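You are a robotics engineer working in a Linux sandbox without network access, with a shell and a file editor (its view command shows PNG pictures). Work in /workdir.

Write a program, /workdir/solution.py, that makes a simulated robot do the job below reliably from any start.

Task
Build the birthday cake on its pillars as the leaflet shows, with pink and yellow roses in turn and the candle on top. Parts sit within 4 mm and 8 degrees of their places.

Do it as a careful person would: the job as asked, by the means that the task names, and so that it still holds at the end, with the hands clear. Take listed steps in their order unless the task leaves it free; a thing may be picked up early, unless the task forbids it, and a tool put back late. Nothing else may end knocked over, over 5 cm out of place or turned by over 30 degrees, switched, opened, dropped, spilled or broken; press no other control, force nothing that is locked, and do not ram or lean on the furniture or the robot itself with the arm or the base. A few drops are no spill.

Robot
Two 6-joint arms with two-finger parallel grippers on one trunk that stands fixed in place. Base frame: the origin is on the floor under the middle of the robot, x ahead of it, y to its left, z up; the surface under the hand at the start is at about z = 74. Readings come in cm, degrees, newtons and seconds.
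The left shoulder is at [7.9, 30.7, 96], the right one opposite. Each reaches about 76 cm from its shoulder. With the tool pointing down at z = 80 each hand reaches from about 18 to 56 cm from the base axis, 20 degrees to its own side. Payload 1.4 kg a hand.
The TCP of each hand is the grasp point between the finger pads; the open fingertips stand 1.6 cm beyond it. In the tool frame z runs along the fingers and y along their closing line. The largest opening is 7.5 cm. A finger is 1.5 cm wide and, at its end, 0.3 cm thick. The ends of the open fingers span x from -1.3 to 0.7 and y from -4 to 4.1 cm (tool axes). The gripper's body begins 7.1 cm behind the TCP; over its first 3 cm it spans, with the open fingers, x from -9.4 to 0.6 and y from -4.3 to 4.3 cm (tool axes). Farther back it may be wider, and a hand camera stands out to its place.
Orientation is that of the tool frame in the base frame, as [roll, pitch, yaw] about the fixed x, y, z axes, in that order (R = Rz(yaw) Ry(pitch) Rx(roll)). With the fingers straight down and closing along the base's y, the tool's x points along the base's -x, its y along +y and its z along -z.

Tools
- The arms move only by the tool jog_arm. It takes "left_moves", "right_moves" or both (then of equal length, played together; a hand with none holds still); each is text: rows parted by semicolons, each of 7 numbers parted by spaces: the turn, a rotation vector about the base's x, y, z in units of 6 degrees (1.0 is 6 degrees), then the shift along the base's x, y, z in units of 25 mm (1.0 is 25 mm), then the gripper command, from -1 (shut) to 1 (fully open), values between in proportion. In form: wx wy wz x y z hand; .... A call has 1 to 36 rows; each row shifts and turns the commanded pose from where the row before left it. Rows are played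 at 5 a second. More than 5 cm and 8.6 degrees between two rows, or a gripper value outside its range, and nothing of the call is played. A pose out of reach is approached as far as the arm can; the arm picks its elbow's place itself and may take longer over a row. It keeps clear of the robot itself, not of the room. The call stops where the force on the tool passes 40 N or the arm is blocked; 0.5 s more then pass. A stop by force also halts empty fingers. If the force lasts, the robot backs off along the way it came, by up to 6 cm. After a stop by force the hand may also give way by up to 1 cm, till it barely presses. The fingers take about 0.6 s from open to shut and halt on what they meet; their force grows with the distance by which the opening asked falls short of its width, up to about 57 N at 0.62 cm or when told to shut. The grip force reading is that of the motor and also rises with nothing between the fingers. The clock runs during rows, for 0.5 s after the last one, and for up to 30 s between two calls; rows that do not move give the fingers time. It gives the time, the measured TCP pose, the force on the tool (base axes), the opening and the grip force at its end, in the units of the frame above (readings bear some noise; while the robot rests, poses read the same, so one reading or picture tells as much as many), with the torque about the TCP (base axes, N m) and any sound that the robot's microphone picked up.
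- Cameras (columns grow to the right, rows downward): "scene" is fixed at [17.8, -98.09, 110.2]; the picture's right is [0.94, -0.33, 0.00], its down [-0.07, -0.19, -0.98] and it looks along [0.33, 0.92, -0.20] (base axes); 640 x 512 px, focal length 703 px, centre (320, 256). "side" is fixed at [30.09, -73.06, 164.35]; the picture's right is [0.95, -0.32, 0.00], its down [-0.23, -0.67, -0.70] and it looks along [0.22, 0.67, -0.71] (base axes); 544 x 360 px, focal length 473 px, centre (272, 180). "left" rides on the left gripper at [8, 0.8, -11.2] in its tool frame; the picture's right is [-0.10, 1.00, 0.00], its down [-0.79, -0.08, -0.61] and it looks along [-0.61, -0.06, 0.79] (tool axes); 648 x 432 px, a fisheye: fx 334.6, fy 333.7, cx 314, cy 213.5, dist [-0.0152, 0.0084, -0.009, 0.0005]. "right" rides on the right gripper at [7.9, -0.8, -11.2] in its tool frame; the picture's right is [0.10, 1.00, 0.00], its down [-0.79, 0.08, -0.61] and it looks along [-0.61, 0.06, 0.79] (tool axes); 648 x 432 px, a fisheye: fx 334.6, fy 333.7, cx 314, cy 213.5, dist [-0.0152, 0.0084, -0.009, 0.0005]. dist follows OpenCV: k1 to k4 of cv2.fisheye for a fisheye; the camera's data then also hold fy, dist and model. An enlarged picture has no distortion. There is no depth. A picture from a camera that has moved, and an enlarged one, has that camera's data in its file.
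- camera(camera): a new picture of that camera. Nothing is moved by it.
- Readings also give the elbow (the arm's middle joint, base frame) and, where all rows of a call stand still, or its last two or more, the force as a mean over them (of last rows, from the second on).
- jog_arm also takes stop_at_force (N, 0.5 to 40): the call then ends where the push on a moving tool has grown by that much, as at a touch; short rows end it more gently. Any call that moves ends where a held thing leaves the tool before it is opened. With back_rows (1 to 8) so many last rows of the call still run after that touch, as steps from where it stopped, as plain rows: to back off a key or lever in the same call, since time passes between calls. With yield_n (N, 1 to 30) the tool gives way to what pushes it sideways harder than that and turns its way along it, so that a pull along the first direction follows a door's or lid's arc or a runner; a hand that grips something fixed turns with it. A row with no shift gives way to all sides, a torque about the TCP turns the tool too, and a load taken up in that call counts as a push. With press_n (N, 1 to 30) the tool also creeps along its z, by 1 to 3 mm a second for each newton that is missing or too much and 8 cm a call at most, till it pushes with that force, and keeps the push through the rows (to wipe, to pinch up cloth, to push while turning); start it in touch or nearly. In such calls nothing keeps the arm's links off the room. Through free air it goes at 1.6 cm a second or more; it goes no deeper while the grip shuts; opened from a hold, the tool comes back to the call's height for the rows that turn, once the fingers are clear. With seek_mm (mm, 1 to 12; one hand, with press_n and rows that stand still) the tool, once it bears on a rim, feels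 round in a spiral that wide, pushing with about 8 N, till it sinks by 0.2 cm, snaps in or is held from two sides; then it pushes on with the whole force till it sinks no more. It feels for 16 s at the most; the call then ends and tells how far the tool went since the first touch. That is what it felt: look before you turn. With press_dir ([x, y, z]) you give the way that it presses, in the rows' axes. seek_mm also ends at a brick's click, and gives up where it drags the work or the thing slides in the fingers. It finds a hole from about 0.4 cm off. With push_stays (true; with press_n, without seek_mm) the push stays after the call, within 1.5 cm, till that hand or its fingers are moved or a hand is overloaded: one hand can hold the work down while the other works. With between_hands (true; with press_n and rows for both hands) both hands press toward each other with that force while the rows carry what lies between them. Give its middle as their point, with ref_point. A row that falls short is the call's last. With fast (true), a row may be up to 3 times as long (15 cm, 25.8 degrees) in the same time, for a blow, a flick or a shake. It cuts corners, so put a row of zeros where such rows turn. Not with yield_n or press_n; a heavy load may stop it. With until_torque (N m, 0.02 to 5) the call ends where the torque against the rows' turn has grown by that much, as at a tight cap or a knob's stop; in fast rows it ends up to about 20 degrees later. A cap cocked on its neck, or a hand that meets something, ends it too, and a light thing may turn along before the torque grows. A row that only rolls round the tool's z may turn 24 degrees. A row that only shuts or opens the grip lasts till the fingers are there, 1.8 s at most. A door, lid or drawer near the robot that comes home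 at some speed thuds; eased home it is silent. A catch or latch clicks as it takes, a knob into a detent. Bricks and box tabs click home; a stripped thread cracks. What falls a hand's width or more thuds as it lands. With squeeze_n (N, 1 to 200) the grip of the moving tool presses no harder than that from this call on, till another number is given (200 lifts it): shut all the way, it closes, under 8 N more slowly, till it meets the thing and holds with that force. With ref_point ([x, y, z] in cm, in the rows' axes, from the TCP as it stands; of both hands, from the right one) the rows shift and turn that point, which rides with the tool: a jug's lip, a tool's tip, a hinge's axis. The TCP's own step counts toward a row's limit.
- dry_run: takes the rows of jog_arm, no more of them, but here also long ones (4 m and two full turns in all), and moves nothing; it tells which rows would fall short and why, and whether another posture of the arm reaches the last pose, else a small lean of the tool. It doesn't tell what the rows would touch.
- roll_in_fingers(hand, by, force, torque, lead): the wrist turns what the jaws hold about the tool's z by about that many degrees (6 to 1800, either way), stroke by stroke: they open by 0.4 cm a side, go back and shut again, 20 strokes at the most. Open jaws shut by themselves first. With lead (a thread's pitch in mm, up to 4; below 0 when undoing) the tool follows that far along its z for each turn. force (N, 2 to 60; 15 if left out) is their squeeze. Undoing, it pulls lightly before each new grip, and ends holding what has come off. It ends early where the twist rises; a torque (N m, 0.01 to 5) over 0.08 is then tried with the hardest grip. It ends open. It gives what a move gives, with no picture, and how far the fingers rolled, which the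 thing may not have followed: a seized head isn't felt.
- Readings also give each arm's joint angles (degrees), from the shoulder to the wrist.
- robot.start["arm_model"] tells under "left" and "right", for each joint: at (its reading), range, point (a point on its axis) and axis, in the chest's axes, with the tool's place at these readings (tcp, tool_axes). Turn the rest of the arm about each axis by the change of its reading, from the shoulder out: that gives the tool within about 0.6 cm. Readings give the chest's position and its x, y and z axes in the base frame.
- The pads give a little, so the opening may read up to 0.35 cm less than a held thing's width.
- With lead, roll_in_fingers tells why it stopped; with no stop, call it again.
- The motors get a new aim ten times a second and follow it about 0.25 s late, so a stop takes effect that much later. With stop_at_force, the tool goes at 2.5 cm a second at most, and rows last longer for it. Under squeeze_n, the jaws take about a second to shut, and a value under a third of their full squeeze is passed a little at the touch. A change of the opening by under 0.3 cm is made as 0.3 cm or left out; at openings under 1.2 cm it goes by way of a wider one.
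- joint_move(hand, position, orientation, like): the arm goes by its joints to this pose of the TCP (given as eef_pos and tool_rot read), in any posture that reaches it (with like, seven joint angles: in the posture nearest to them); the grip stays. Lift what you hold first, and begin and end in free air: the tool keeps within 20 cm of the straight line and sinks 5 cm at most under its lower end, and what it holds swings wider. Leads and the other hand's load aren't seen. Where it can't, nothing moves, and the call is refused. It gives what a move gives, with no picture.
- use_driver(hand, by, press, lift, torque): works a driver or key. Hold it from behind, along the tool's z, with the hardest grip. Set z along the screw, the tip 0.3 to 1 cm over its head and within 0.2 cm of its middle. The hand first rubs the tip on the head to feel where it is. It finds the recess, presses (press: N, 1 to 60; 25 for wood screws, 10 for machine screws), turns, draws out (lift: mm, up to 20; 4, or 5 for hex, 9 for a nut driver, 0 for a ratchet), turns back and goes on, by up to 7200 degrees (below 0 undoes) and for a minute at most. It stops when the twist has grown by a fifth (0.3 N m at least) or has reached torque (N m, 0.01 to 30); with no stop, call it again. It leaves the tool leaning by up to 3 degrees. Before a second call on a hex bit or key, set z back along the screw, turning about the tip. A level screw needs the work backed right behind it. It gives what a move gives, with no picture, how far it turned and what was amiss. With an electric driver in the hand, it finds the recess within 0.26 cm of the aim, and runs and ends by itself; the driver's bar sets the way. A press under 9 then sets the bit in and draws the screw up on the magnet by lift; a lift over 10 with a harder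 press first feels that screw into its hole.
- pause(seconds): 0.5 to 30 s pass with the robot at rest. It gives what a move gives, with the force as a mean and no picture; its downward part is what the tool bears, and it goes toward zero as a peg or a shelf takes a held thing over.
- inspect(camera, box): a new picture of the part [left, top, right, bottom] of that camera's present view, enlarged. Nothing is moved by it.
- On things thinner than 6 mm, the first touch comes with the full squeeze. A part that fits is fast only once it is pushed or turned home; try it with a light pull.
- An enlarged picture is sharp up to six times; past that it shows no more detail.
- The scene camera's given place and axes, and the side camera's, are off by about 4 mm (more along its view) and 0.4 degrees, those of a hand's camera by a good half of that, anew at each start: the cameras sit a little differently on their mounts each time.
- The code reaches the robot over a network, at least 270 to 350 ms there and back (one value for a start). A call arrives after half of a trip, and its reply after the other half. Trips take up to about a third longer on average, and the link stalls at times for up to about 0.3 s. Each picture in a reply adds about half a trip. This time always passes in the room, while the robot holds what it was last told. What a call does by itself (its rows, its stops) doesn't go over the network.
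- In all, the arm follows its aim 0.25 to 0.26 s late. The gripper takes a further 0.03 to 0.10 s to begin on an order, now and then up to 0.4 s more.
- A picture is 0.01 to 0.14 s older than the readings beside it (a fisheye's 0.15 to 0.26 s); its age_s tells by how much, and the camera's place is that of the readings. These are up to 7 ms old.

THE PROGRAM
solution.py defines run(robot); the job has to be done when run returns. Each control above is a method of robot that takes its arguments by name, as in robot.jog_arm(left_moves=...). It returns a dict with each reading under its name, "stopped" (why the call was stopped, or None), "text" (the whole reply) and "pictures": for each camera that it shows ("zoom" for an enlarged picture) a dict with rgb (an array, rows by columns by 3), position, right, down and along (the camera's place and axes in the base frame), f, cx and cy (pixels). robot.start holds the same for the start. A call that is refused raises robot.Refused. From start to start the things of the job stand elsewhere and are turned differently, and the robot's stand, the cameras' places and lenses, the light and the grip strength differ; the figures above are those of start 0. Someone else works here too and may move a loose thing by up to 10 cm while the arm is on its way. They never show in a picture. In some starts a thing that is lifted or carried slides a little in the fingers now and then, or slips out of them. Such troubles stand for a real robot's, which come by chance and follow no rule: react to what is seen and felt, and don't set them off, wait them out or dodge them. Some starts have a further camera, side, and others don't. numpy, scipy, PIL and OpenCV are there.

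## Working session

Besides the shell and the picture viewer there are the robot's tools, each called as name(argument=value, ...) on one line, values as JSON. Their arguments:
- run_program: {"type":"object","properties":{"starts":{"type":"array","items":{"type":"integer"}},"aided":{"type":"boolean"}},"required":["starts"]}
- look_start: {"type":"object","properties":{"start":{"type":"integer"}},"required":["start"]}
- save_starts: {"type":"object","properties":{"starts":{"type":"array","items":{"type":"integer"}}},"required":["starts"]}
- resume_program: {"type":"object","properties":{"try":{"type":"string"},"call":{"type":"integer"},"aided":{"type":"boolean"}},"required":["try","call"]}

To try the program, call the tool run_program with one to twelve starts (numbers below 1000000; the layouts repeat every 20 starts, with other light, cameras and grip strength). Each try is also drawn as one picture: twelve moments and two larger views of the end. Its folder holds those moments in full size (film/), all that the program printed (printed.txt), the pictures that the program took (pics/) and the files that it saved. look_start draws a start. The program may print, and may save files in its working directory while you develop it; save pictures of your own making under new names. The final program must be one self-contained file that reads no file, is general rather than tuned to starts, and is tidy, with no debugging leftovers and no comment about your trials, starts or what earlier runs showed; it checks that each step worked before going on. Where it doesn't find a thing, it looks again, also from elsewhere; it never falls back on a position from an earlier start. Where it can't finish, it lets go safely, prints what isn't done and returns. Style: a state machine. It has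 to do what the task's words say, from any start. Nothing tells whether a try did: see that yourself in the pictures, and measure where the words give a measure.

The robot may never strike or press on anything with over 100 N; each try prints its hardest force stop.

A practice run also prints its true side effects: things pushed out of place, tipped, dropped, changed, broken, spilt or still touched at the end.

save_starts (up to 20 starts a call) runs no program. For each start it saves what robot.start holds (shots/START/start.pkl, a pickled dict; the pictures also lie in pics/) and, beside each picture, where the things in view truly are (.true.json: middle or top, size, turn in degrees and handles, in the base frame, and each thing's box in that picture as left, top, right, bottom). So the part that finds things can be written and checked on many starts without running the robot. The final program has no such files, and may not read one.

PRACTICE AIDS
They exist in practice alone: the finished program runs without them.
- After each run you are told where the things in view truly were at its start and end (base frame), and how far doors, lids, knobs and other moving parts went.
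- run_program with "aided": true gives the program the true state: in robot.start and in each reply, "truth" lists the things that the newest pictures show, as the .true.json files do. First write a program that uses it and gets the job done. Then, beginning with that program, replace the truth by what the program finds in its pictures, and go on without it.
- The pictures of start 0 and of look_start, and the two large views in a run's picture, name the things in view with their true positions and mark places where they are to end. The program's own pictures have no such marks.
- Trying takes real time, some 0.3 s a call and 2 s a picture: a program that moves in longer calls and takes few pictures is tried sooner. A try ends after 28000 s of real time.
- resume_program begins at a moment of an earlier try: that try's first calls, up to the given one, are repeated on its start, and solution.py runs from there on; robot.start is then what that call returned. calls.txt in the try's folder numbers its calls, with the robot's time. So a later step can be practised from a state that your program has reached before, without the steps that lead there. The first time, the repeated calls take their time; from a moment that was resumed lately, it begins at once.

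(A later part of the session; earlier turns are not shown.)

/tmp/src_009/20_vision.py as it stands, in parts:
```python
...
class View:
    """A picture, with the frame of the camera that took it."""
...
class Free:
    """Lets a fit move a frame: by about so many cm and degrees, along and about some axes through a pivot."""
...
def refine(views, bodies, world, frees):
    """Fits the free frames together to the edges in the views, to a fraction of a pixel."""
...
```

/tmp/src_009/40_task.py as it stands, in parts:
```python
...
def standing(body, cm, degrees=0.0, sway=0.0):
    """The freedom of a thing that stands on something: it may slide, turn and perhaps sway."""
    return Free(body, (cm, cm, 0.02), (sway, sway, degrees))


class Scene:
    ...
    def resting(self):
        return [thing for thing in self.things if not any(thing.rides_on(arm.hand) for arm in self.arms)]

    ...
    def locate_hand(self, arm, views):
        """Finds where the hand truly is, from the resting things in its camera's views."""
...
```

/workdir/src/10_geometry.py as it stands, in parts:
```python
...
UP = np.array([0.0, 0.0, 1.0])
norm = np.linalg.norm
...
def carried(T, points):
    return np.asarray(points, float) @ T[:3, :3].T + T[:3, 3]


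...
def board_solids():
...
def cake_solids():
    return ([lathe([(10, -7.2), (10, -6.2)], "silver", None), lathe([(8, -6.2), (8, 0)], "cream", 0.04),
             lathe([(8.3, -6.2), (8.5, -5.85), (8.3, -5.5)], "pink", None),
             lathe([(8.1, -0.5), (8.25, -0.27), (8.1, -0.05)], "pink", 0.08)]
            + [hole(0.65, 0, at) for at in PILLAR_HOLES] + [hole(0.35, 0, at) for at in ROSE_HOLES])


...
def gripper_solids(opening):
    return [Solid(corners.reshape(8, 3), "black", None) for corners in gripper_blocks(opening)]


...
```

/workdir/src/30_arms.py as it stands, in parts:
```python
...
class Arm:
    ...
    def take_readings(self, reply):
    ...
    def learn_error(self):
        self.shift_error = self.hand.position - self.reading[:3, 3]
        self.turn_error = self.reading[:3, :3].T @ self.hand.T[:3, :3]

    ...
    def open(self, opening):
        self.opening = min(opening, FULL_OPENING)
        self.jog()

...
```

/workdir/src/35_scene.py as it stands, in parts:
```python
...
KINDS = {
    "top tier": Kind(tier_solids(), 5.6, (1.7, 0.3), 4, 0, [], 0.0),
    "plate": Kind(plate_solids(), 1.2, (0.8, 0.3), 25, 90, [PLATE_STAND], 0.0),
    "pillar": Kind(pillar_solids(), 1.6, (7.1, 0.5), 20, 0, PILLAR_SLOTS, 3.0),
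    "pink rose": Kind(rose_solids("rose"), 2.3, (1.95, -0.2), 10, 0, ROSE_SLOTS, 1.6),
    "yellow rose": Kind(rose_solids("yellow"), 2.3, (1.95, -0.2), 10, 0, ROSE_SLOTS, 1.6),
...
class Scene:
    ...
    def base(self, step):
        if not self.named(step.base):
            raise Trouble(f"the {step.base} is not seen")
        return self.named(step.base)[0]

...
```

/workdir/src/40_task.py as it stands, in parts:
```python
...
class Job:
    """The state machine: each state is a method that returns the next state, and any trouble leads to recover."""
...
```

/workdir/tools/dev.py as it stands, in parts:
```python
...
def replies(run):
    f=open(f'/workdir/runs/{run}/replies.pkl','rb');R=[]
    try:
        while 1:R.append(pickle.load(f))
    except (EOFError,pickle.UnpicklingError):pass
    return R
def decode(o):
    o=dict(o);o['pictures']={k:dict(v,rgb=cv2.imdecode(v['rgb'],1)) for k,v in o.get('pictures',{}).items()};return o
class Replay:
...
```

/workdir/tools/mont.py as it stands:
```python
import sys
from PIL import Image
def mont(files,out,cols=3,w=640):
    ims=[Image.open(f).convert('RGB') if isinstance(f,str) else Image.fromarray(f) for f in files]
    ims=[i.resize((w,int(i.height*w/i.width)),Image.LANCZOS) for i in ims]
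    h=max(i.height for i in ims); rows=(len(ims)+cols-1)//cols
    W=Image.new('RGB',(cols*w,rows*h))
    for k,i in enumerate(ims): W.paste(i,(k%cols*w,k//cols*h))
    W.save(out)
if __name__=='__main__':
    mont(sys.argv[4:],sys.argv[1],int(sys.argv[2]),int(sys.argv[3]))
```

```bash
cd /workdir && cat tools/slides.py tools/dev.py && python3 tools/slides.py 010 2>&1 | cut -c1-220 | tail -40; grep -h MOVED runs/010_*/log.txt | awk '{print $2,$3}' | sed 's/\[.*//' | sort | uniq -c
```

```text
exec(open('/workdir/tools/dev.py').read())
import os,runpy;os.makedirs('/tmp/w',exist_ok=True);os.chdir('/tmp/w')
for d in sorted(glob.glob(f'/workdir/runs/{sys.argv[1]}*'),key=lambda d:int(d.split('start')[1])):
    G=runpy.run_path(d+'/solution.py');S=pickle.load(open(d+'/states.pkl','rb'));out=[]
    for k in sorted(S):
        n,j=G['thaw'](S[k],None)
        if n in('carry','insert'):
            D=j.grasp@j.part.local;p=carried(D,(0,0,j.part.kind.tip[0]+.8))-(0,0,j.part.kind.tip[0]+.8)
            out.append(f"{norm(p)*10:.0f}mm{lean(D):.0f}d"+('>' if n=='carry' else ' '))
    print(d.split('start')[1],''.join(out))
import sys,glob,pickle,time,json
sys.path.insert(0,'/workdir/tools')
for f in sorted(glob.glob('/workdir/src/[1-8]*.py')): exec(compile(open(f).read(),f,'exec'))
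from mont import mont
np.set_printoptions(suppress=True,linewidth=200,precision=2)
def overlay(view,bodies,world,k=1.5,flip=False):
    im=cv2.resize(view.rgb.astype(np.uint8),None,fx=k,fy=k,interpolation=cv2.INTER_CUBIC)
    o=Outline(view,bodies,world)
    if len(o):
        off,m=o.edges(8);ok=np.any((m>.2)&(np.abs(off)<1.2+1.5*o.slack[:,None]),1)
        for p,g in zip(o.pixels,ok): cv2.circle(im,tuple(np.round(((p+.5)*k-.5)*16).astype(int).tolist()),20,(0,255,0) if g else (255,0,0),-1,cv2.LINE_AA,4)
    return im[::-1,::-1] if flip else im
def picT(c): return pose(c['position'],Rotation.from_matrix(np.array([c['right'],c['down'],c['along']]).T).as_matrix())
def true_world():
    B=Body('board',board_solids(),pose((55.3,0,74.8)));C=Body('cake',cake_solids(),pose((53.3,0,82)))
    ps=pillar_solids();rs={c:rose_solids(c) for c in('rose','yellow')}
    W=[B,C]+[Body('pillar',ps,pose(carried(B.T,s)-3*UP)) for s in PILLAR_SLOTS]+[Body('rose',rs[c],pose(carried(B.T,s)-1.6*UP)) for s,c in zip(ROSE_SLOTS,['rose','yellow']*3)]
    return W+[Body('plate',plate_solids(),pose((55.3,22,76))),Body('tier',tier_solids(),pose((55.3,-19,74.8))),Body('candle',candle_solids(),pose((55.3,-29,75.4)))]
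def replies(run):
    f=open(f'/workdir/runs/{run}/replies.pkl','rb');R=[]
    try:
        while 1:R.append(pickle.load(f))
    except (EOFError,pickle.UnpicklingError):pass
    return R
def decode(o):
    o=dict(o);o['pictures']={k:dict(v,rgb=cv2.imdecode(v['rgb'],1)) for k,v in o.get('pictures',{}).items()};return o
class Replay:
    class Refused(Exception):pass
    def __init__(s,run): s.R=replies(run);s.i=0;s.start=decode(s.R[0][2])
    def __getattr__(s,name):
        def f(**kw):
            s.i+=1;assert s.R[s.i][0]==name,(s.i,name,s.R[s.i][0]);return decode(s.R[s.i][2])
        return f
def save(path,ims,cols=None):
    cols=cols or len(ims);h=max(i.shape[0] for i in ims);w=max(i.shape[1] for i in ims)
    ims=[np.pad(i,((0,h-i.shape[0]),(0,w-i.shape[1]),(0,0))) for i in ims]
    while len(ims)%cols: ims.append(np.zeros_like(ims[0]))
    cv2.imwrite(path,np.vstack([np.hstack(ims[i:i+cols]) for i in range(0,len(ims),cols)])[...,::-1])
0 1mm0d>1mm1d 2mm0d>2mm0d 2mm0d>2mm0d 3mm1d>4mm4d 0mm0d>0mm0d 1mm1d>2mm0d 1mm0d>1mm1d 1mm0d>1mm1d 1mm0d>1mm0d 2mm1d>1mm1d 1mm0d>1mm1d 4mm1d>2mm1d 1mm1d>1mm0d 
3 15mm15d>18mm3d 3mm0d>3mm1d 1mm0d>1mm0d 3mm0d>3mm0d 1mm2d>1mm2d 1mm0d>1mm0d 1mm0d>1mm1d 1mm1d>1mm1d 0mm0d>1mm0d 1mm0d>1mm0d 1mm0d>0mm0d 4mm2d>1mm1d 1mm1d>1mm0d 
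6 2mm1d>2mm0d 1mm0d>1mm0d 1mm1d>1mm1d 2mm1d>2mm1d 0mm0d>1mm4d>1mm5d>1mm5d>1mm4d>1mm5d>1mm5d>1mm1d 1mm1d>1mm1d 1mm1d>1mm0d 1mm0d>1mm1d 1mm0d>1mm0d 2mm0d>1mm0d 0mm0d>1mm0d 5mm1d>2mm1d 2mm1d>1mm0d 
10 2mm0d>3mm1d 2mm0d>1mm0d 1mm0d>2mm0d 3mm1d>3mm1d 1mm0d>1mm1d 1mm0d>1mm1d 1mm0d>1mm0d 1mm0d>1mm1d 2mm0d>1mm0d 2mm0d>2mm0d 1mm0d>1mm0d 2mm2d>2mm1d 2mm1d>2mm1d 
13 1mm0d>1mm1d 1mm0d>1mm0d 2mm1d>1mm1d 2mm1d>2mm1d 1mm0d>0mm0d 1mm0d>1mm0d 1mm0d>1mm1d 2mm0d>1mm0d 1mm0d>1mm0d 1mm0d>1mm0d 3mm0d>2mm0d 2mm1d>2mm1d 2mm1d>2mm0d 
14 2mm1d>1mm1d 1mm1d>2mm1d 3mm1d>3mm1d 2mm1d>2mm1d 0mm0d>2mm0d 2mm0d>2mm6d 1mm0d>0mm0d 1mm0d>1mm1d 2mm0d>1mm0d 1mm0d>1mm0d 2mm0d>2mm0d 4mm1d>1mm1d 1mm1d>1mm0d 
15 1mm1d>2mm2d 2mm1d>1mm0d 2mm0d>2mm1d 3mm1d>2mm1d 1mm0d>0mm0d 1mm0d>1mm0d 1mm0d>0mm0d 1mm1d>2mm1d 1mm0d>0mm0d 1mm0d>1mm1d 2mm0d>2mm1d 1mm2d>1mm1d 2mm1d>2mm0d 
16 2mm1d>3mm1d 2mm0d>2mm0d 3mm1d>3mm0d 2mm0d>1mm0d 1mm0d>1mm0d 2mm1d>1mm0d 1mm0d>1mm0d 0mm0d>1mm0d 1mm0d>1mm0d 2mm0d>2mm1d 1mm0d>1mm0d 3mm3d>3mm1d 2mm1d>3mm1d 
17 1mm0d>1mm1d 1mm1d>2mm1d 3mm0d>3mm0d 2mm0d>1mm0d 1mm0d>1mm0d 1mm1d>1mm0d 0mm0d>0mm0d 1mm0d>1mm1d 1mm0d>1mm0d 1mm0d>1mm1d 1mm0d>0mm0d 5mm1d>5mm1d>1mm1d 1mm1d>1mm1d 
18 1mm1d>1mm1d 1mm0d>0mm0d 2mm0d>2mm0d 3mm1d>2mm1d 1mm0d>1mm0d 1mm0d>2mm0d 1mm0d>2mm1d 1mm0d>0mm0d 1mm0d>1mm0d 1mm0d>1mm0d 0mm0d>3mm0d 4mm1d>5mm1d>2mm2d 1mm1d>2mm1d 
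19 1mm1d>1mm1d 2mm2d>2mm1d 1mm2d>4mm1d 1mm1d>2mm0d 2mm0d>2mm1d 1mm0d>1mm1d 1mm0d>1mm1d 1mm0d>1mm0d 2mm1d>2mm1d 2mm0d>2mm0d 1mm0d>0mm0d 5mm1d>1mm1d 1mm1d>1mm0d 
30 2mm1d>2mm1d 3mm0d>2mm1d 2mm0d>2mm0d 1mm0d>0mm0d 0mm0d>1mm0d 2mm1d>2mm1d 1mm0d>1mm0d 2mm0d>1mm1d 2mm0d>1mm0d 1mm0d>1mm0d 0mm0d>1mm0d 4mm1d>0mm1d 1mm1d>2mm1d 
     12 pillar 
      6 pink rose
     13 top tier
      3 yellow rose
```

```bash
cd /workdir && python3 -c "
import cv2,numpy as np
ims=[cv2.imread(f'runs/010_start{s}/o{n:03d}.jpg') for s,n in ((0,26),(0,27),(0,30),(19,2),(19,3),(19,6))]
cv2.imwrite('/tmp/a.png',np.vstack([np.hstack(ims[:3]),np.hstack(ims[3:])]))"
```

```text
(no output)
```

View /tmp/a.png

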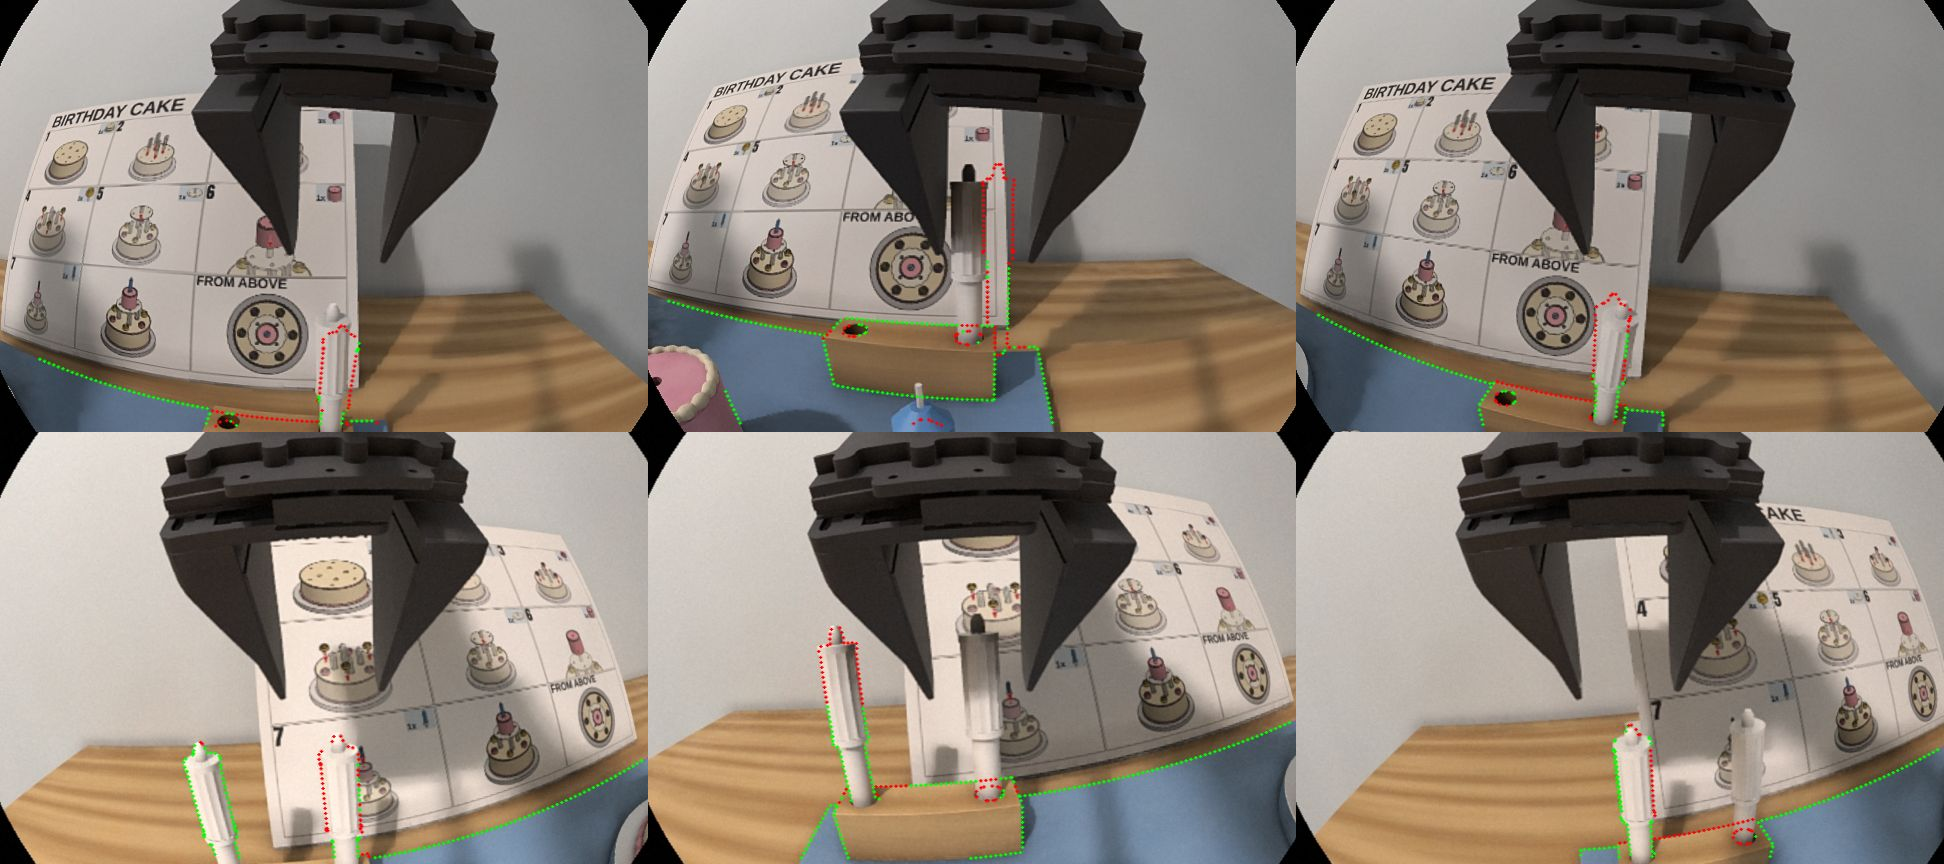

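```bash
cd /workdir && for d in runs/010_*; do awk -v d=$d '/^[A-Z]+ t=/{st=$1} /MOVED/{print d, st, $0}' $d/log.txt; done | cut -c10-170 | grep -v "GRIP.*top tier"; n=$(grep -n "^GRIP" runs/010_start3/log.txt | head -1 | cut -d: -f1); sed -n "$n,$((n+42))p" runs/010_start3/log.txt | cut -c1-200
```

```text
start0 APPROACH     follow pillar [ 69.13 -30.27  74.39] lean 0.0 share 0.63 MOVED est-true [ 3.83 -1.27 -0.36] tilt 0 yaw -90.0 o027
start10 ALIGN     follow pillar [52.53  4.   83.97] lean 2.0 share 0.87 MOVED est-true [ 0.43 -0.18  0.02] tilt 2 yaw -103.0 o023
start10 ALIGN     follow pillar [51.5  -3.27 83.49] lean 1.6 share 0.74 MOVED est-true [ 0.35 -0.22  0.04] tilt 1 yaw -79.0 o033
start14 ALIGN     follow pink rose [48.27  3.2  82.16] lean 4.0 share 0.66 MOVED est-true [ 0.36  0.23 -0.35] tilt 4 yaw -103.0 o047
start15 APPROACH     follow yellow rose [ 45.41 -16.06  74.85] lean 0.0 share 0.94 MOVED est-true [ 0.11 -0.06 -0.35] tilt 0 yaw -90.0 o059
start17 CHECK     follow yellow rose [59.27 -3.43 80.25] lean 4.1 share 0.92 MOVED est-true [ 0.52 -0.12 -0.15] tilt 0 yaw -114.0 o071
start17 SURVEY     follow top tier [ 42.24 -38.58  94.48] lean 5.2 share 0.10 MOVED est-true [-13.03 -19.47  19.72] tilt 0 yaw -91.0 o103
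start18 SURVEY     follow top tier [ 42.29 -38.28  94.37] lean 4.6 share 0.10 MOVED est-true [-13.35 -19.21  19.62] tilt 0 yaw -92.0 o095
start19 APPROACH     follow pillar [65.24 23.18 74.8 ] lean 0.0 share 0.94 MOVED est-true [-0.06  0.18  0.05] tilt 0 yaw -90.0 o002
start19 APPROACH     follow pillar [65.47 29.16 74.81] lean 0.0 share 0.90 MOVED est-true [0.17 0.16 0.06] tilt 0 yaw -90.0 o003
start19 ALIGN     follow pillar [56.2  -2.75 83.6 ] lean 1.6 share 0.83 MOVED est-true [ 0.3  -0.03  0.05] tilt 1 yaw -57.0 o017
start19 APPROACH     follow pillar [65.58 29.21 74.8 ] lean 0.0 share 0.38 MOVED est-true [ 0.38  5.81 -0.05] tilt 3 yaw -105.0 o024
start19 APPROACH     follow pillar [65.86 23.13 74.81] lean 0.0 share 0.74 MOVED est-true [ 0.66 -0.27 -0.04] tilt 3 yaw -105.0 o028
start3 APPROACH     follow pillar [65.39 23.03 74.79] lean 0.0 share 0.81 MOVED est-true [0.09 0.03 0.04] tilt 0 yaw -90.0 o002
start3 APPROACH     follow pillar [67.22 24.7  74.79] lean 0.0 share 0.67 MOVED est-true [1.92 1.7  0.04] tilt 0 yaw -90.0 o003
start3 GRIP     follow pillar [64.27 24.14 80.73] lean 15.5 share 0.53 MOVED est-true [0.68 0.43 1.28] tilt 3 yaw -94.0 o004
start3 ALIGN     follow pillar [57.36  1.77 82.48] lean 16.6 share 0.57 MOVED est-true [ 0.39  0.11 -0.01] tilt 17 yaw -127.0 o005
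start3 GRIP     follow pink rose [45.59 15.98 78.38] lean 1.7 share 0.91 MOVED est-true [ 0.25 -0.01  0.07] tilt 0 yaw -90.0 o042
start30 ALIGN     follow yellow rose [58.99 -2.95 82.45] lean 1.0 share 0.81 MOVED est-true [ 0.37  0.07 -0.05] tilt 1 yaw -113.0 o069
start6 ALIGN     follow pink rose [59.91  3.36 82.49] lean 16.9 share 0.79 MOVED est-true [0.65 0.11 0.12] tilt 0 yaw -71.0 o045
start6 ALIGN     follow pink rose [58.25  3.53 82.01] lean 4.7 share 0.77 MOVED est-true [0.58 0.04 0.  ] tilt 17 yaw -71.0 o049
start6 ALIGN     follow pink rose [58.5   3.08 82.74] lean 7.2 share 0.69 MOVED est-true [ 0.2  -0.01  0.23] tilt 12 yaw -71.0 o053
start6 ALIGN     follow pink rose [58.76  4.31 82.83] lean 6.7 share 0.85 MOVED est-true [0.24 0.05 0.12] tilt 8 yaw -71.0 o073
GRIP t=32.0 call=13 cpu=13 pillar [ 2.4  2.4 -6. ] left bearing 3 tilt 45
      jog#14 l hand [67.09 23.94 83.37] miss [-0.01 -0.74 -0.08] F [-1.9 -1.7 -0.6] w 1.25
      jog#15 l hand [66.98 24.57 87.87] miss [-0.11  0.63 -0.1 ] F [ 0.6 -0.1 -0.1] w 1.25
    follow pillar [64.27 24.14 80.73] lean 15.5 share 0.53 MOVED est-true [0.68 0.43 1.28] tilt 3 yaw -94.0 o004
CARRY t=37.9 call=16 cpu=14 pillar [ 2.4  2.4 -6. ] left bearing 3 tilt 45
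      jog#17 l hand [67.04 24.6  91.17] miss [ 0.06  0.03 -0.06] F [ 0.1 -0.5 -0.1] w 1.25
      jog#18 l hand [56.54  2.25 91.36] miss [-0.11  0.07  0.13] F [ 1.8 -0.9 -0.8] w 1.25
ALIGN t=43.5 call=18 cpu=14 pillar [ 2.4  2.4 -6. ] left bearing -29 tilt 60
    hand l err [ 0.17  0.47 -0.81] [0.2  2.04 0.18] sup 0.91 581
    hand r err [ 0.25 -0.22 -0.66] [0.92 4.17 1.18] sup 0.90 705
    follow pillar [57.36  1.77 82.48] lean 16.6 share 0.57 MOVED est-true [ 0.39  0.11 -0.01] tilt 17 yaw -127.0 o005
    measure off [ 1.3  -0.76  6.47] lean 16.8 yaw -32.2 local [ 6.93 -0.34  5.1 ] cake [53.66  0.08 82.  ] 0.1 ['0.52/21', '0.40/47', '0.75/92'] est-true [ 0.39  0.14 -0.02] tilt 17 yaw -127.0 o006
      jog#22 l hand [57.56  1.73 91.02] miss [ 0.07 -0.01  0.16] F [-1.7  0.5 -0.4] w 1.25
      jog#23 l hand [57.54  1.7  91.01] miss [ 0.02 -0.04  0.09] F [-1.   1.2 -1.1] w 1.25
      jog#24 l hand [57.53  1.75 90.93] miss [ 0.01  0.03 -0.02] F [ 0.3  1.  -0.4] w 1.25
    hand l err [ 0.34  0.76 -0.69] [ 0.39  1.98 -0.07] sup 0.91 807
    hand r err [ 0.4  -0.16 -0.66] [0.81 4.26 1.11] sup 0.95 650
    follow pillar [56.18  2.62 82.61] lean 0.6 share 0.83  est-true [ 0.34  0.08 -0.04] tilt 1 yaw -127.0 o007
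    measure off [0.12 0.14 6.61] lean 0.8 yaw -32.1 local [ 6.94 -0.37  5.09] cake [53.67  0.08 82.01] 0.1 ['0.89/46', '0.90/91', '0.76/72'] est-true [ 0.35  0.09 -0.04] tilt 1 yaw -127.0 o008
      jog#28 l hand [57.48  1.82 90.87] miss [-0.03  0.11  0.01] F [-0.7  0.4  0.2] w 1.25
      jog#29 l hand [57.55  1.66 90.87] miss [ 0.05 -0.09  0.  ] F [ 0.1 -0.4  0. ] w 1.25
INSERT t=56.1 call=29 cpu=18 pillar [ 2.4  2.4 -6. ] left bearing -29 tilt 43
      jog#30 l hand [57.41  1.75 90.44] miss [-0.11  0.07 -0.08] F [-0.4 -0.1 -0.6] w 1.25
      jog#31 l hand [57.47  1.76 90.16] miss [0.01 0.05 0.07] F [-0.3 -0.4 -0.4] w 1.25
      jog#32 l hand [57.5   1.67 89.69] miss [ 0.   -0.05 -0.12] F [ 0.8 -1.9  0.5] w 1.25
      jog#33 l hand [57.51  1.67 88.81] miss [0.01 0.   0.12] F [-1.   0.3  0.3] w 1.25
      jog#34 l hand [57.51  1.69 87.67] miss [ 0.    0.02 -0.14] F [-0.4 -1.5 -0.4] w 1.25
      jog#35 l hand [57.52  1.61 86.74] miss [ 0.01 -0.08  0.07] F [-0.1 -0.2 -0.6] w 1.25
      jog#36 l hand [57.47  1.64 85.71] miss [-0.05  0.03 -0.03] F [ 2.1 -1.5  0.6] w 1.25
      jog#37 l hand [57.51  1.67 84.77] miss [0.04 0.03 0.06] F [-0.7  0.4  0. ] w 1.25
      jog#38 l hand [57.48  1.61 84.45] miss [-0.03 -0.06  0.04] F [-1.   0.3  0.2] w 1.25
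RELEASE t=70.9 call=38 cpu=18 pillar [ 2.4  2.4 -6. ] left bearing -29 tilt 43
      jog#39 l hand [57.54  1.64 84.35] miss [ 0.06  0.03 -0.1 ] F [ 0.2  0.  -1. ] w 2.35
      jog#40 l hand [57.57  1.61 89.8 ] miss [ 0.03 -0.03 -0.25] F [-1.  -0.3  0.4] w 2.35
CHECK t=74.7 call=40 cpu=18 pillar [ 2.4  2.4 -6. ] left bearing -29 tilt 43
    hand l err [ 0.35  0.78 -0.77] [ 0.26  2.07 -0.08] sup 0.95 375
    hand r err [ 0.43 -0.15 -0.67] [0.77 4.25 1.09] sup 0.93 721
    follow pillar [56.05  2.5  76.03] lean 0.1 share 0.92  est-true [ 0.36  0.1  -0.02] tilt 0 yaw -126.0 o009
CHOOSE t=74.7 call=42 cpu=19 pillar [ 2.4  2.4 -6. ] left bearing -29 tilt 43
    plan pillar [65.56 29.05 74.79] left cost 0.65 bearing -1 tilt 45
    plan pillar [ 65.76 -22.98  74.79] right cost 0.46 bearing 2 tilt 40
    plan pillar [ 65.75 -29.06  74.79] right cost 0.43 bearing 6 tilt 40
APPROACH t=74.7 call=42 cpu=21 pillar [ 2.4 -2.4 -6. ] right bearing 71 tilt 39
```

```bash
cd /workdir && n=$(grep -n "o047" runs/010_start14/log.txt | head -1 | cut -d: -f1); sed -n "$((n-22)),$((n+28))p" runs/010_start14/log.txt | cut -c1-210; grep -h "measure off" runs/010_*/log.txt | grep -oP "tilt \d+" | sort | uniq -c
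```

```text
    hand l err [0.12 0.34 0.13] [-0.88 -1.05 -4.16] sup 0.92 495
    follow pink rose [45.62 29.25 74.9 ] lean 0.0 share 0.96  est-true [ 0.32  0.25 -0.3 ] tilt 0 yaw -90.0 o042
      jog#188 l hand [44.97 29.19 79.19] miss [-0.1  -0.08 -0.07] F [-0.1  0.1  1.3] w 4.64
    hand l err [0.02 0.31 0.19] [-1.15 -0.9  -4.28] sup 0.92 473
    follow pink rose [45.58 29.28 74.9 ] lean 0.0 share 0.97  est-true [ 0.28  0.28 -0.3 ] tilt 0 yaw -90.0 o043
      jog#190 l hand [44.98 29.3  78.52] miss [-0.05  0.01 -0.04] F [-0.2  0.1  0.4] w 4.64
GRIP t=328.1 call=190 cpu=54 pink rose [-5.5  3.1 -1.6] left bearing -1 tilt 35
      jog#191 l hand [45.1  29.35 78.48] miss [ 0.12  0.05 -0.04] F [0.8 0.3 0.6] w 2.2
      jog#192 l hand [45.06 29.3  81.57] miss [-0.04 -0.05 -0.11] F [-0.3 -1.1 -0.9] w 2.2
    follow pink rose [45.52 29.32 78.07] lean 0.1 share 0.96  est-true [ 0.32  0.42 -0.23] tilt 0 yaw -90.0 o044
CARRY t=333.2 call=193 cpu=54 pink rose [-5.5  3.1 -1.6] left bearing -1 tilt 35
      jog#194 l hand [45.1  29.21 89.59] miss [ 0.04 -0.09 -0.02] F [-0.5 -1.2 -0.9] w 2.2
      jog#195 l hand [47.78  3.62 89.86] miss [0.02 0.11 0.25] F [-1.   1.1  0. ] w 2.2
      jog#196 l hand [47.74  3.56 86.76] miss [-0.02  0.05 -0.05] F [0.3 0.7 0.2] w 2.2
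ALIGN t=340.8 call=196 cpu=55 pink rose [-5.5  3.1 -1.6] left bearing -17 tilt 35
    hand l err [ 0.05  0.18 -0.15] [-1.11 -0.91 -3.66] sup 0.88 1031
    hand r err [ 0.1   0.37 -0.32] [2.34 2.24 0.99] sup 0.87 714
    follow pink rose [48.23  3.32 82.9 ] lean 0.8 share 0.76  est-true [ 0.31  0.22 -0.4 ] tilt 5 yaw -103.0 o045
    measure off [ 0.03 -0.09  2.79] lean 1.3 yaw -17.1 local [1.61 0.02 3.16] cake [53.65  0.26 81.71] -0.1 ['0.73/33', '0.84/55', '0.74/39'] est-true [ 0.3   0.23 -0.4 ] tilt 5 yaw -103.0 o046
      jog#200 l hand [47.8   3.48 85.64] miss [-0.02 -0.05  0.  ] F [-1.3  0.9  0.7] w 2.2
    hand l err [-0.01  0.09 -0.13] [-0.96 -1.02 -3.47] sup 0.90 991
    hand r err [ 0.08  0.4  -0.33] [2.35 2.25 1.05] sup 0.87 722
    follow pink rose [48.27  3.2  82.16] lean 4.0 share 0.66 MOVED est-true [ 0.36  0.23 -0.35] tilt 4 yaw -103.0 o047
    measure off [ 0.07 -0.22  2.04] lean 4.1 yaw -16.5 local [1.49 0.01 3.22] cake [53.65  0.24 81.7 ] -0.2 ['0.80/41', '0.81/63', '0.56/43'] est-true [ 0.36  0.21 -0.36] tilt 4 yaw -103.0 o048
      jog#204 l hand [47.92  3.45 85.69] miss [-0.01 -0.06  0.05] F [-0.4  1.3 -0.7] w 2.2
    hand l err [ 0.01  0.07 -0.19] [-1.17 -0.98 -3.49] sup 0.90 998
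    hand r err [ 0.08  0.36 -0.33] [2.34 2.23 1.05] sup 0.87 728
    follow pink rose [48.24  3.33 82.11] lean 0.1 share 0.74  est-true [ 0.34  0.23 -0.39] tilt 0 yaw -103.0 o049
    measure off [ 0.04 -0.08  1.99] lean 0.3 yaw -16.5 local [1.48 0.   3.23] cake [53.65  0.24 81.71] -0.2 ['0.95/42', '0.85/66', '0.57/42'] est-true [ 0.33  0.23 -0.41] tilt 0 yaw -103.0 o050
      jog#208 l hand [47.94  3.46 85.54] miss [ 0.02 -0.05 -0.1 ] F [ 0.1 -0.3  0.3] w 2.2
      jog#209 l hand [47.94  3.46 85.54] miss [ 0.01 -0.03 -0.06] F [ 0.2  0.4 -0.4] w 2.2
      jog#210 l hand [47.85  3.63 85.47] miss [-0.08  0.15 -0.11] F [ 1.3 -1.1  0. ] w 2.2
      jog#211 l hand [47.86  3.61 85.55] miss [-0.01  0.02  0.03] F [-0.3 -0.4  0.1] w 2.2
      jog#212 l hand [48.   3.5 85.7] miss [ 0.11 -0.06  0.1 ] F [-0.4  1.3 -0.6] w 2.2
      jog#213 l hand [47.97  3.5  85.72] miss [-0.01 -0.    0.04] F [-0.7  1.4  1. ] w 2.2
INSERT t=361.7 call=213 cpu=62 pink rose [-5.5  3.1 -1.6] left bearing -17 tilt 29
      jog#214 l hand [47.85  3.52 85.41] miss [-0.1   0.02  0.04] F [ 0.  -1.  -0.2] w 2.2
      jog#215 l hand [47.89  3.49 85.09] miss [ 0.   -0.02  0.03] F [-0.2 -0.5  0.8] w 2.2
      jog#216 l hand [47.87  3.45 84.64] miss [-0.04 -0.04 -0.1 ] F [-1.3 -0.2 -0.1] w 2.2
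      jog#217 l hand [47.95  3.42 83.65] miss [ 0.08 -0.03  0.01] F [-1.7  0.5  0.9] w 2.2
RELEASE t=367.9 call=217 cpu=62 pink rose [-5.5  3.1 -1.6] left bearing -17 tilt 29
      jog#218 l hand [48.01  3.41 83.75] miss [ 0.06 -0.01  0.1 ] F [-1.   0.6  0.3] w 2.99
      jog#219 l hand [47.89  3.39 86.16] miss [-0.12 -0.02 -0.34] F [ 0.8 -0.3 -1.1] w 2.99
CHECK t=370.9 call=219 cpu=62 pink rose [-5.5  3.1 -1.6] left bearing -17 tilt 29
    hand l err [ 0.08  0.17 -0.16] [-1.13 -0.84 -3.65] sup 0.89 650
    hand r err [ 0.09  0.37 -0.33] [2.33 2.23 1.07] sup 0.88 781
    follow pink rose [48.23  3.45 80.04] lean 0.4 share 0.98  est-true [ 0.32  0.24 -0.36] tilt 0 yaw -103.0 o051
CHOOSE t=370.9 call=221 cpu=63 pink rose [-5.5  3.1 -1.6] left bearing -17 tilt 29
    plan pink rose [ 45.58 -22.27  74.89] right cost 1.06 bearing 16 tilt 35
APPROACH t=370.9 call=221 cpu=64 pink rose [-0.  -6.3 -1.6] right bearing 70 tilt 38
      jog#222 l hand [51.59 16.97 94.46] miss [0.13 0.05 0.26] F [-1.  -0.2  0.1] w 2.99
    129 tilt 0
    180 tilt 1
      2 tilt 12
      3 tilt 17
     24 tilt 2
     12 tilt 3
      1 tilt 4
      1 tilt 5
      1 tilt 8
```

```bash
cd /workdir && nproc && python3 -c "
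import cv2,numpy as np
ims=[cv2.imread(f'runs/010_start{s}/o{n:03d}.jpg') for s,n in ((14,45),(14,49),(6,43),(6,45))]
print([i.shape for i in ims])
cv2.imwrite('/tmp/a.png',np.vstack([np.hstack(ims[:2]),np.hstack(ims[2:])]))"
```

```text
2
[(648, 1296, 3), (648, 1296, 3), (648, 1296, 3), (648, 1296, 3)]
```

View /tmp/a.png

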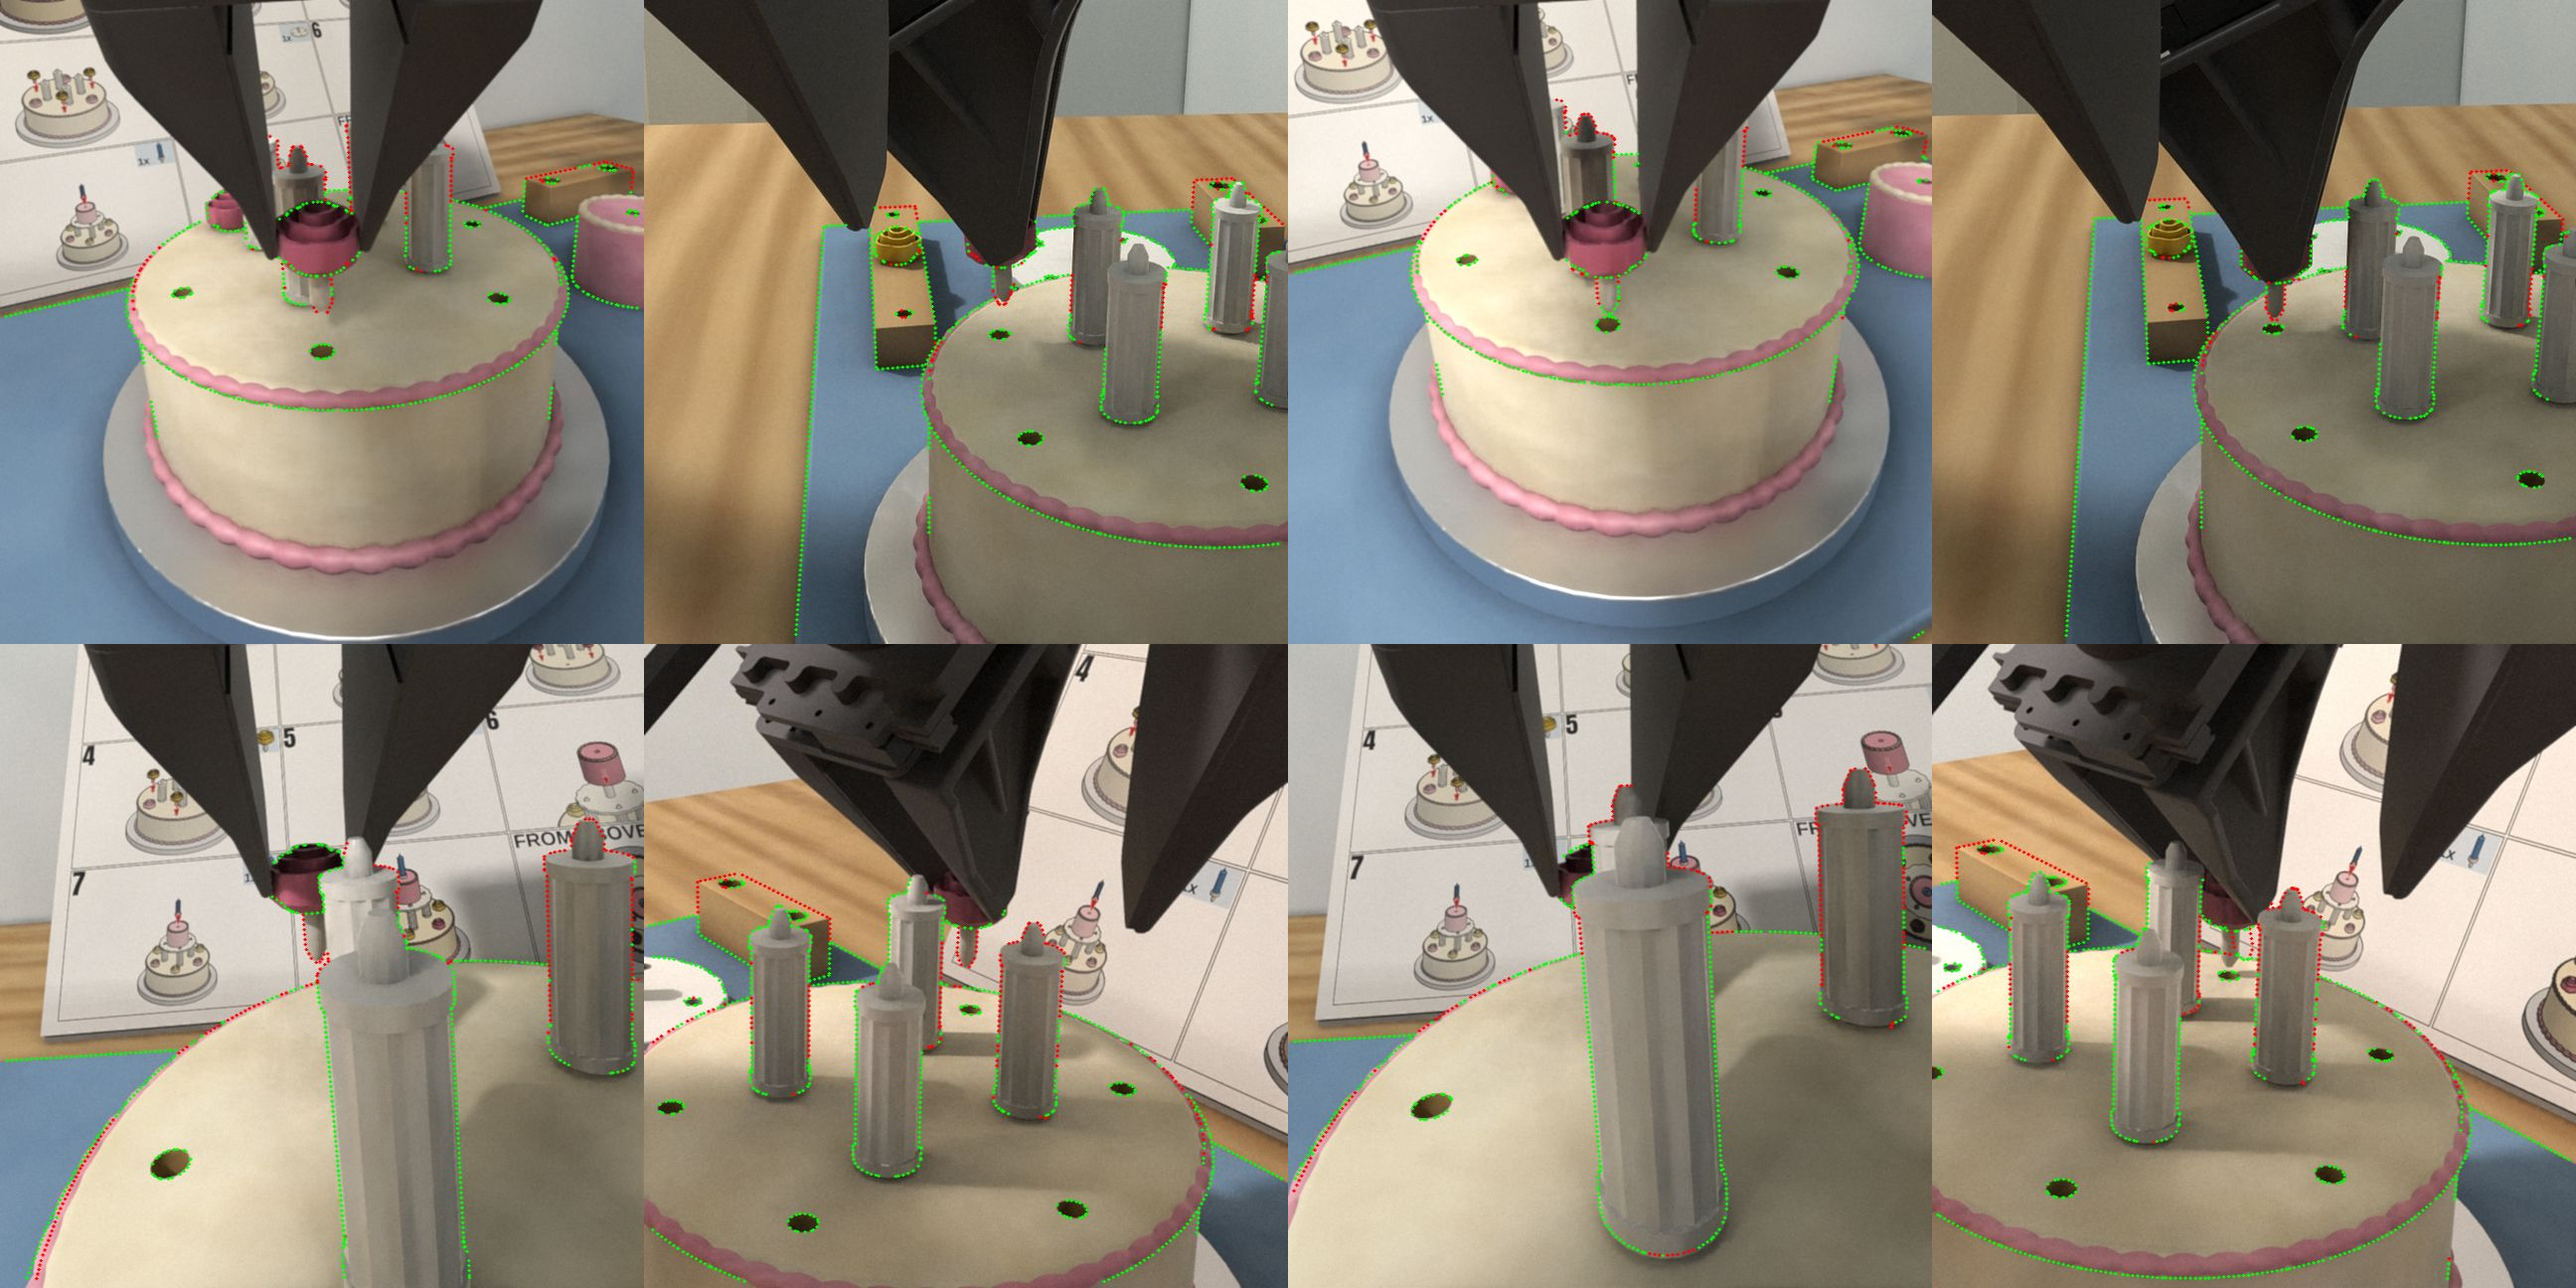

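```bash
cd /workdir && cat > /tmp/t.py <<'E'
exec(open('/workdir/tools/dev.py').read())
R=replies('010_start14')
for i in range(196,201):
    n,kw,o=R[i];print(i,n,{k:str(v)[:40] for k,v in kw.items()},list(o.get('pictures',{})))
print([t for t in R[199][2]['truth'] if 'rose' in t['name']][:2])
print(R[196][2]['text'])
E
python3 /tmp/t.py; ls runs/010_start14 | grep -v jpg; du -sh runs
```

```text
196 jog_arm {'left_moves': '0.00011 0.00562 0.00354 -0.00358 -0.0228'} []
197 camera {'camera': 'left'} ['left']
198 inspect {'camera': 'left', 'box': '[158, 0, 468, 305]'} ['zoom']
199 inspect {'camera': 'right', 'box': '[269, 61, 453, 245]'} ['zoom']
200 jog_arm {'left_moves': '0.01248 0.10821 0.05444 0.00937 0.01530 '} []
[{'name': 'pink sugar rose', 'centre': [58.8, 3.1, 82.0], 'size': [2.3, 2.3, 3.2], 'yaw': -70.0, 'tilt': 0, 'foot_top_z': [80.4, 83.6]}, {'name': 'yellow sugar rose', 'centre': [45.3, 22.5, 76.8], 'size': [2.3, 2.3, 3.2], 'yaw': -90.0, 'tilt': 0, 'foot_top_z': [75.2, 78.4]}]
time_s: 340.8
left_eef_pos: [47.72, 3.25, 86.57]
left_tool_rot: [178.4, 33.7, 157.6]
left_contact_force: [0.3, 0.7, 0.2]
left_torque: [0.0, 0.0, 0.06]
left_gripper_width: 2.2
left_grasp_force: 12.4
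left_joint angles: [34.5, 33.6, 0.0, 91.0, 22.7, 98.3, 10.2]
left_elbow: [19.71, 20.6, 117.99]
right_eef_pos: [47.05, -15.56, 94.16]
right_tool_rot: [178.0, 40.5, -108.6]
right_contact_force: [-1.9, 0.3, -0.9]
right_torque: [-0.01, 0.0, -0.03]
right_gripper_width: 7.49
right_grasp_force: 0.1
right_joint angles: [10.4, 23.1, 0.0, 89.0, 47.5, 54.2, -55.1]
right_elbow: [18.18, -27.79, 120.31]
left joints allow a turn about the tool's z of: [130.0, -110.0]
chest position: [0.0, -0.0, 96.0]
chest axes: [[1.0, 0.0, 0.0], [0.0, 1.0, 0.0], [0.0, 0.0, 1.0]]
calls.txt
film
film.png
log.txt
pics
printed.txt
replies.pkl
solution.py
states.pkl
3.0G	runs
```

```bash
cd /workdir && rm -rf runs/*/pics && mkdir -p /tmp/bench && cat > tools/bench.py <<'E'
exec(open('/workdir/tools/dev.py').read())
import io,zlib,os
class _Pick(pickle.Pickler):
    def persistent_id(s, o):
        if isinstance(o, Replay): return ("robot",)
        if isinstance(o, type) and globals().get(o.__name__) is o and o.__module__ == Job.__module__: return ("class", o.__name__)
        if isinstance(o, View): return ("view", {k: v for k, v in o.picture.items() if k != "rgb"}, tuple(o.size[::-1])+(3,), o.camera)
        for k, kind in KINDS.items():
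            if o is kind: return ("kind", k)
            if o is kind.solids: return ("solids", k)
        if isinstance(o, (Solid,Exception)): return ("none",)
def freeze(x):
    b=io.BytesIO();_Pick(b).dump(x);return zlib.compress(b.getvalue())
_BS=[];_GS={}
def stub(p):
    v=View.__new__(View);v.picture=p[1];v.camera=p[3];v.size=np.array(p[2][1::-1]);v.f=p[1]['f'];return v
def thaw(blob, robot=None):
    class U(pickle.Unpickler):
        def persistent_load(s, p):
            return {"robot": lambda: robot, "class": lambda: globals()[p[1]], "kind": lambda: KINDS[p[1]], "solids": lambda: KINDS[p[1]].solids, "none": lambda: None, "view": lambda: stub(p)}[p[0]]()
    name, job = U(io.BytesIO(zlib.decompress(blob))).load()
    if not _BS: _BS.extend([board_solids(), cake_solids()])
    job.scene.board.solids, job.scene.cake.solids = _BS
    for a in job.scene.arms:
        k=round(a.width,1)
        if k not in _GS:_GS[k]=gripper_solids(k)
        a.hand.solids=_GS[k]
    return name, job
def view_of(job,rec):
    n,kw,o=rec;cam={c.name:c for c in job.scene.fixed+[a.camera for a in job.scene.arms]}[kw['camera']]
    return View(list(decode(o)['pictures'].values())[0],cam)
def truth_near(recs,body):
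    mid=carried(body.T,getattr(body,'height',-7.2)/2*UP)
    c=[t for r in recs for t in r[2].get('truth',[]) if body.name.split()[-1]==t['name'].split()[-1] and 'centre' in t]
    return min(c,key=lambda t:norm(mid-t['centre'])) if c else None
def episodes(run,names):
    rb=Replay(run);S=pickle.load(open(f'/workdir/runs/{run}/states.pkl','rb'));ks=sorted(S)
    for k,z in zip(ks,ks[1:]+[len(rb.R)-1]):
        n,job=thaw(S[k],rb)
        if n in names: yield n,job,rb,k,z
def feed(job,rec):
    if rec[0]=='jog_arm':
        for a in job.scene.arms:
            if a.name+'_moves' in rec[1]: a.take_readings(rec[2])
def pmap(f,xs):
    import multiprocessing as mp
    cv2.setNumThreads(1)
    with mp.get_context('fork').Pool(2) as p: return p.map(f,xs,1)
E
cat > /tmp/mk.py <<'E'
exec(open('/workdir/tools/bench.py').read())
def one(run):
    out=[]
    for n,job,rb,k,z in episodes(run,['align']):
        R=rb.R;scene=job.scene;idx=0
        for i in range(k+1,z+1):
            feed(job,R[i])
            if R[i][0]=='camera' and idx<2:
                views=[view_of(job,r) for r in R[i:i+3]]
                scene.locate_hand(job.arm,views[:2]);scene.locate_hand(job.watcher,views[2:])
                frees=[standing(scene.cake,.1,.5)]+[Free(a.hand,.3,1) for a in scene.arms]
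                if isinstance(scene.base(job.step),Part):frees.append(Free(scene.base(job.step),.1,.3))
                refine(views,scene.resting(),scene.world,frees)
                for a in scene.arms:a.learn_error()
                out.append(dict(run=run,call=i,idx=idx,blob=freeze((n,job)),recs=R[i:i+3]));idx+=1
    pickle.dump(out,open(f'/tmp/bench/m_{run}.pkl','wb'));return len(out)
print(pmap(one,[os.path.basename(d) for d in sorted(glob.glob('/workdir/runs/010_*'))]))
E
export OMP_NUM_THREADS=1 OPENBLAS_NUM_THREADS=1; time python3 /tmp/mk.py
```

```text
[26, 26, 26, 26, 26, 26, 26, 26, 26, 26, 26, 28]
real	2m51.957s
user	5m35.885s
sys	0m0.725s
```

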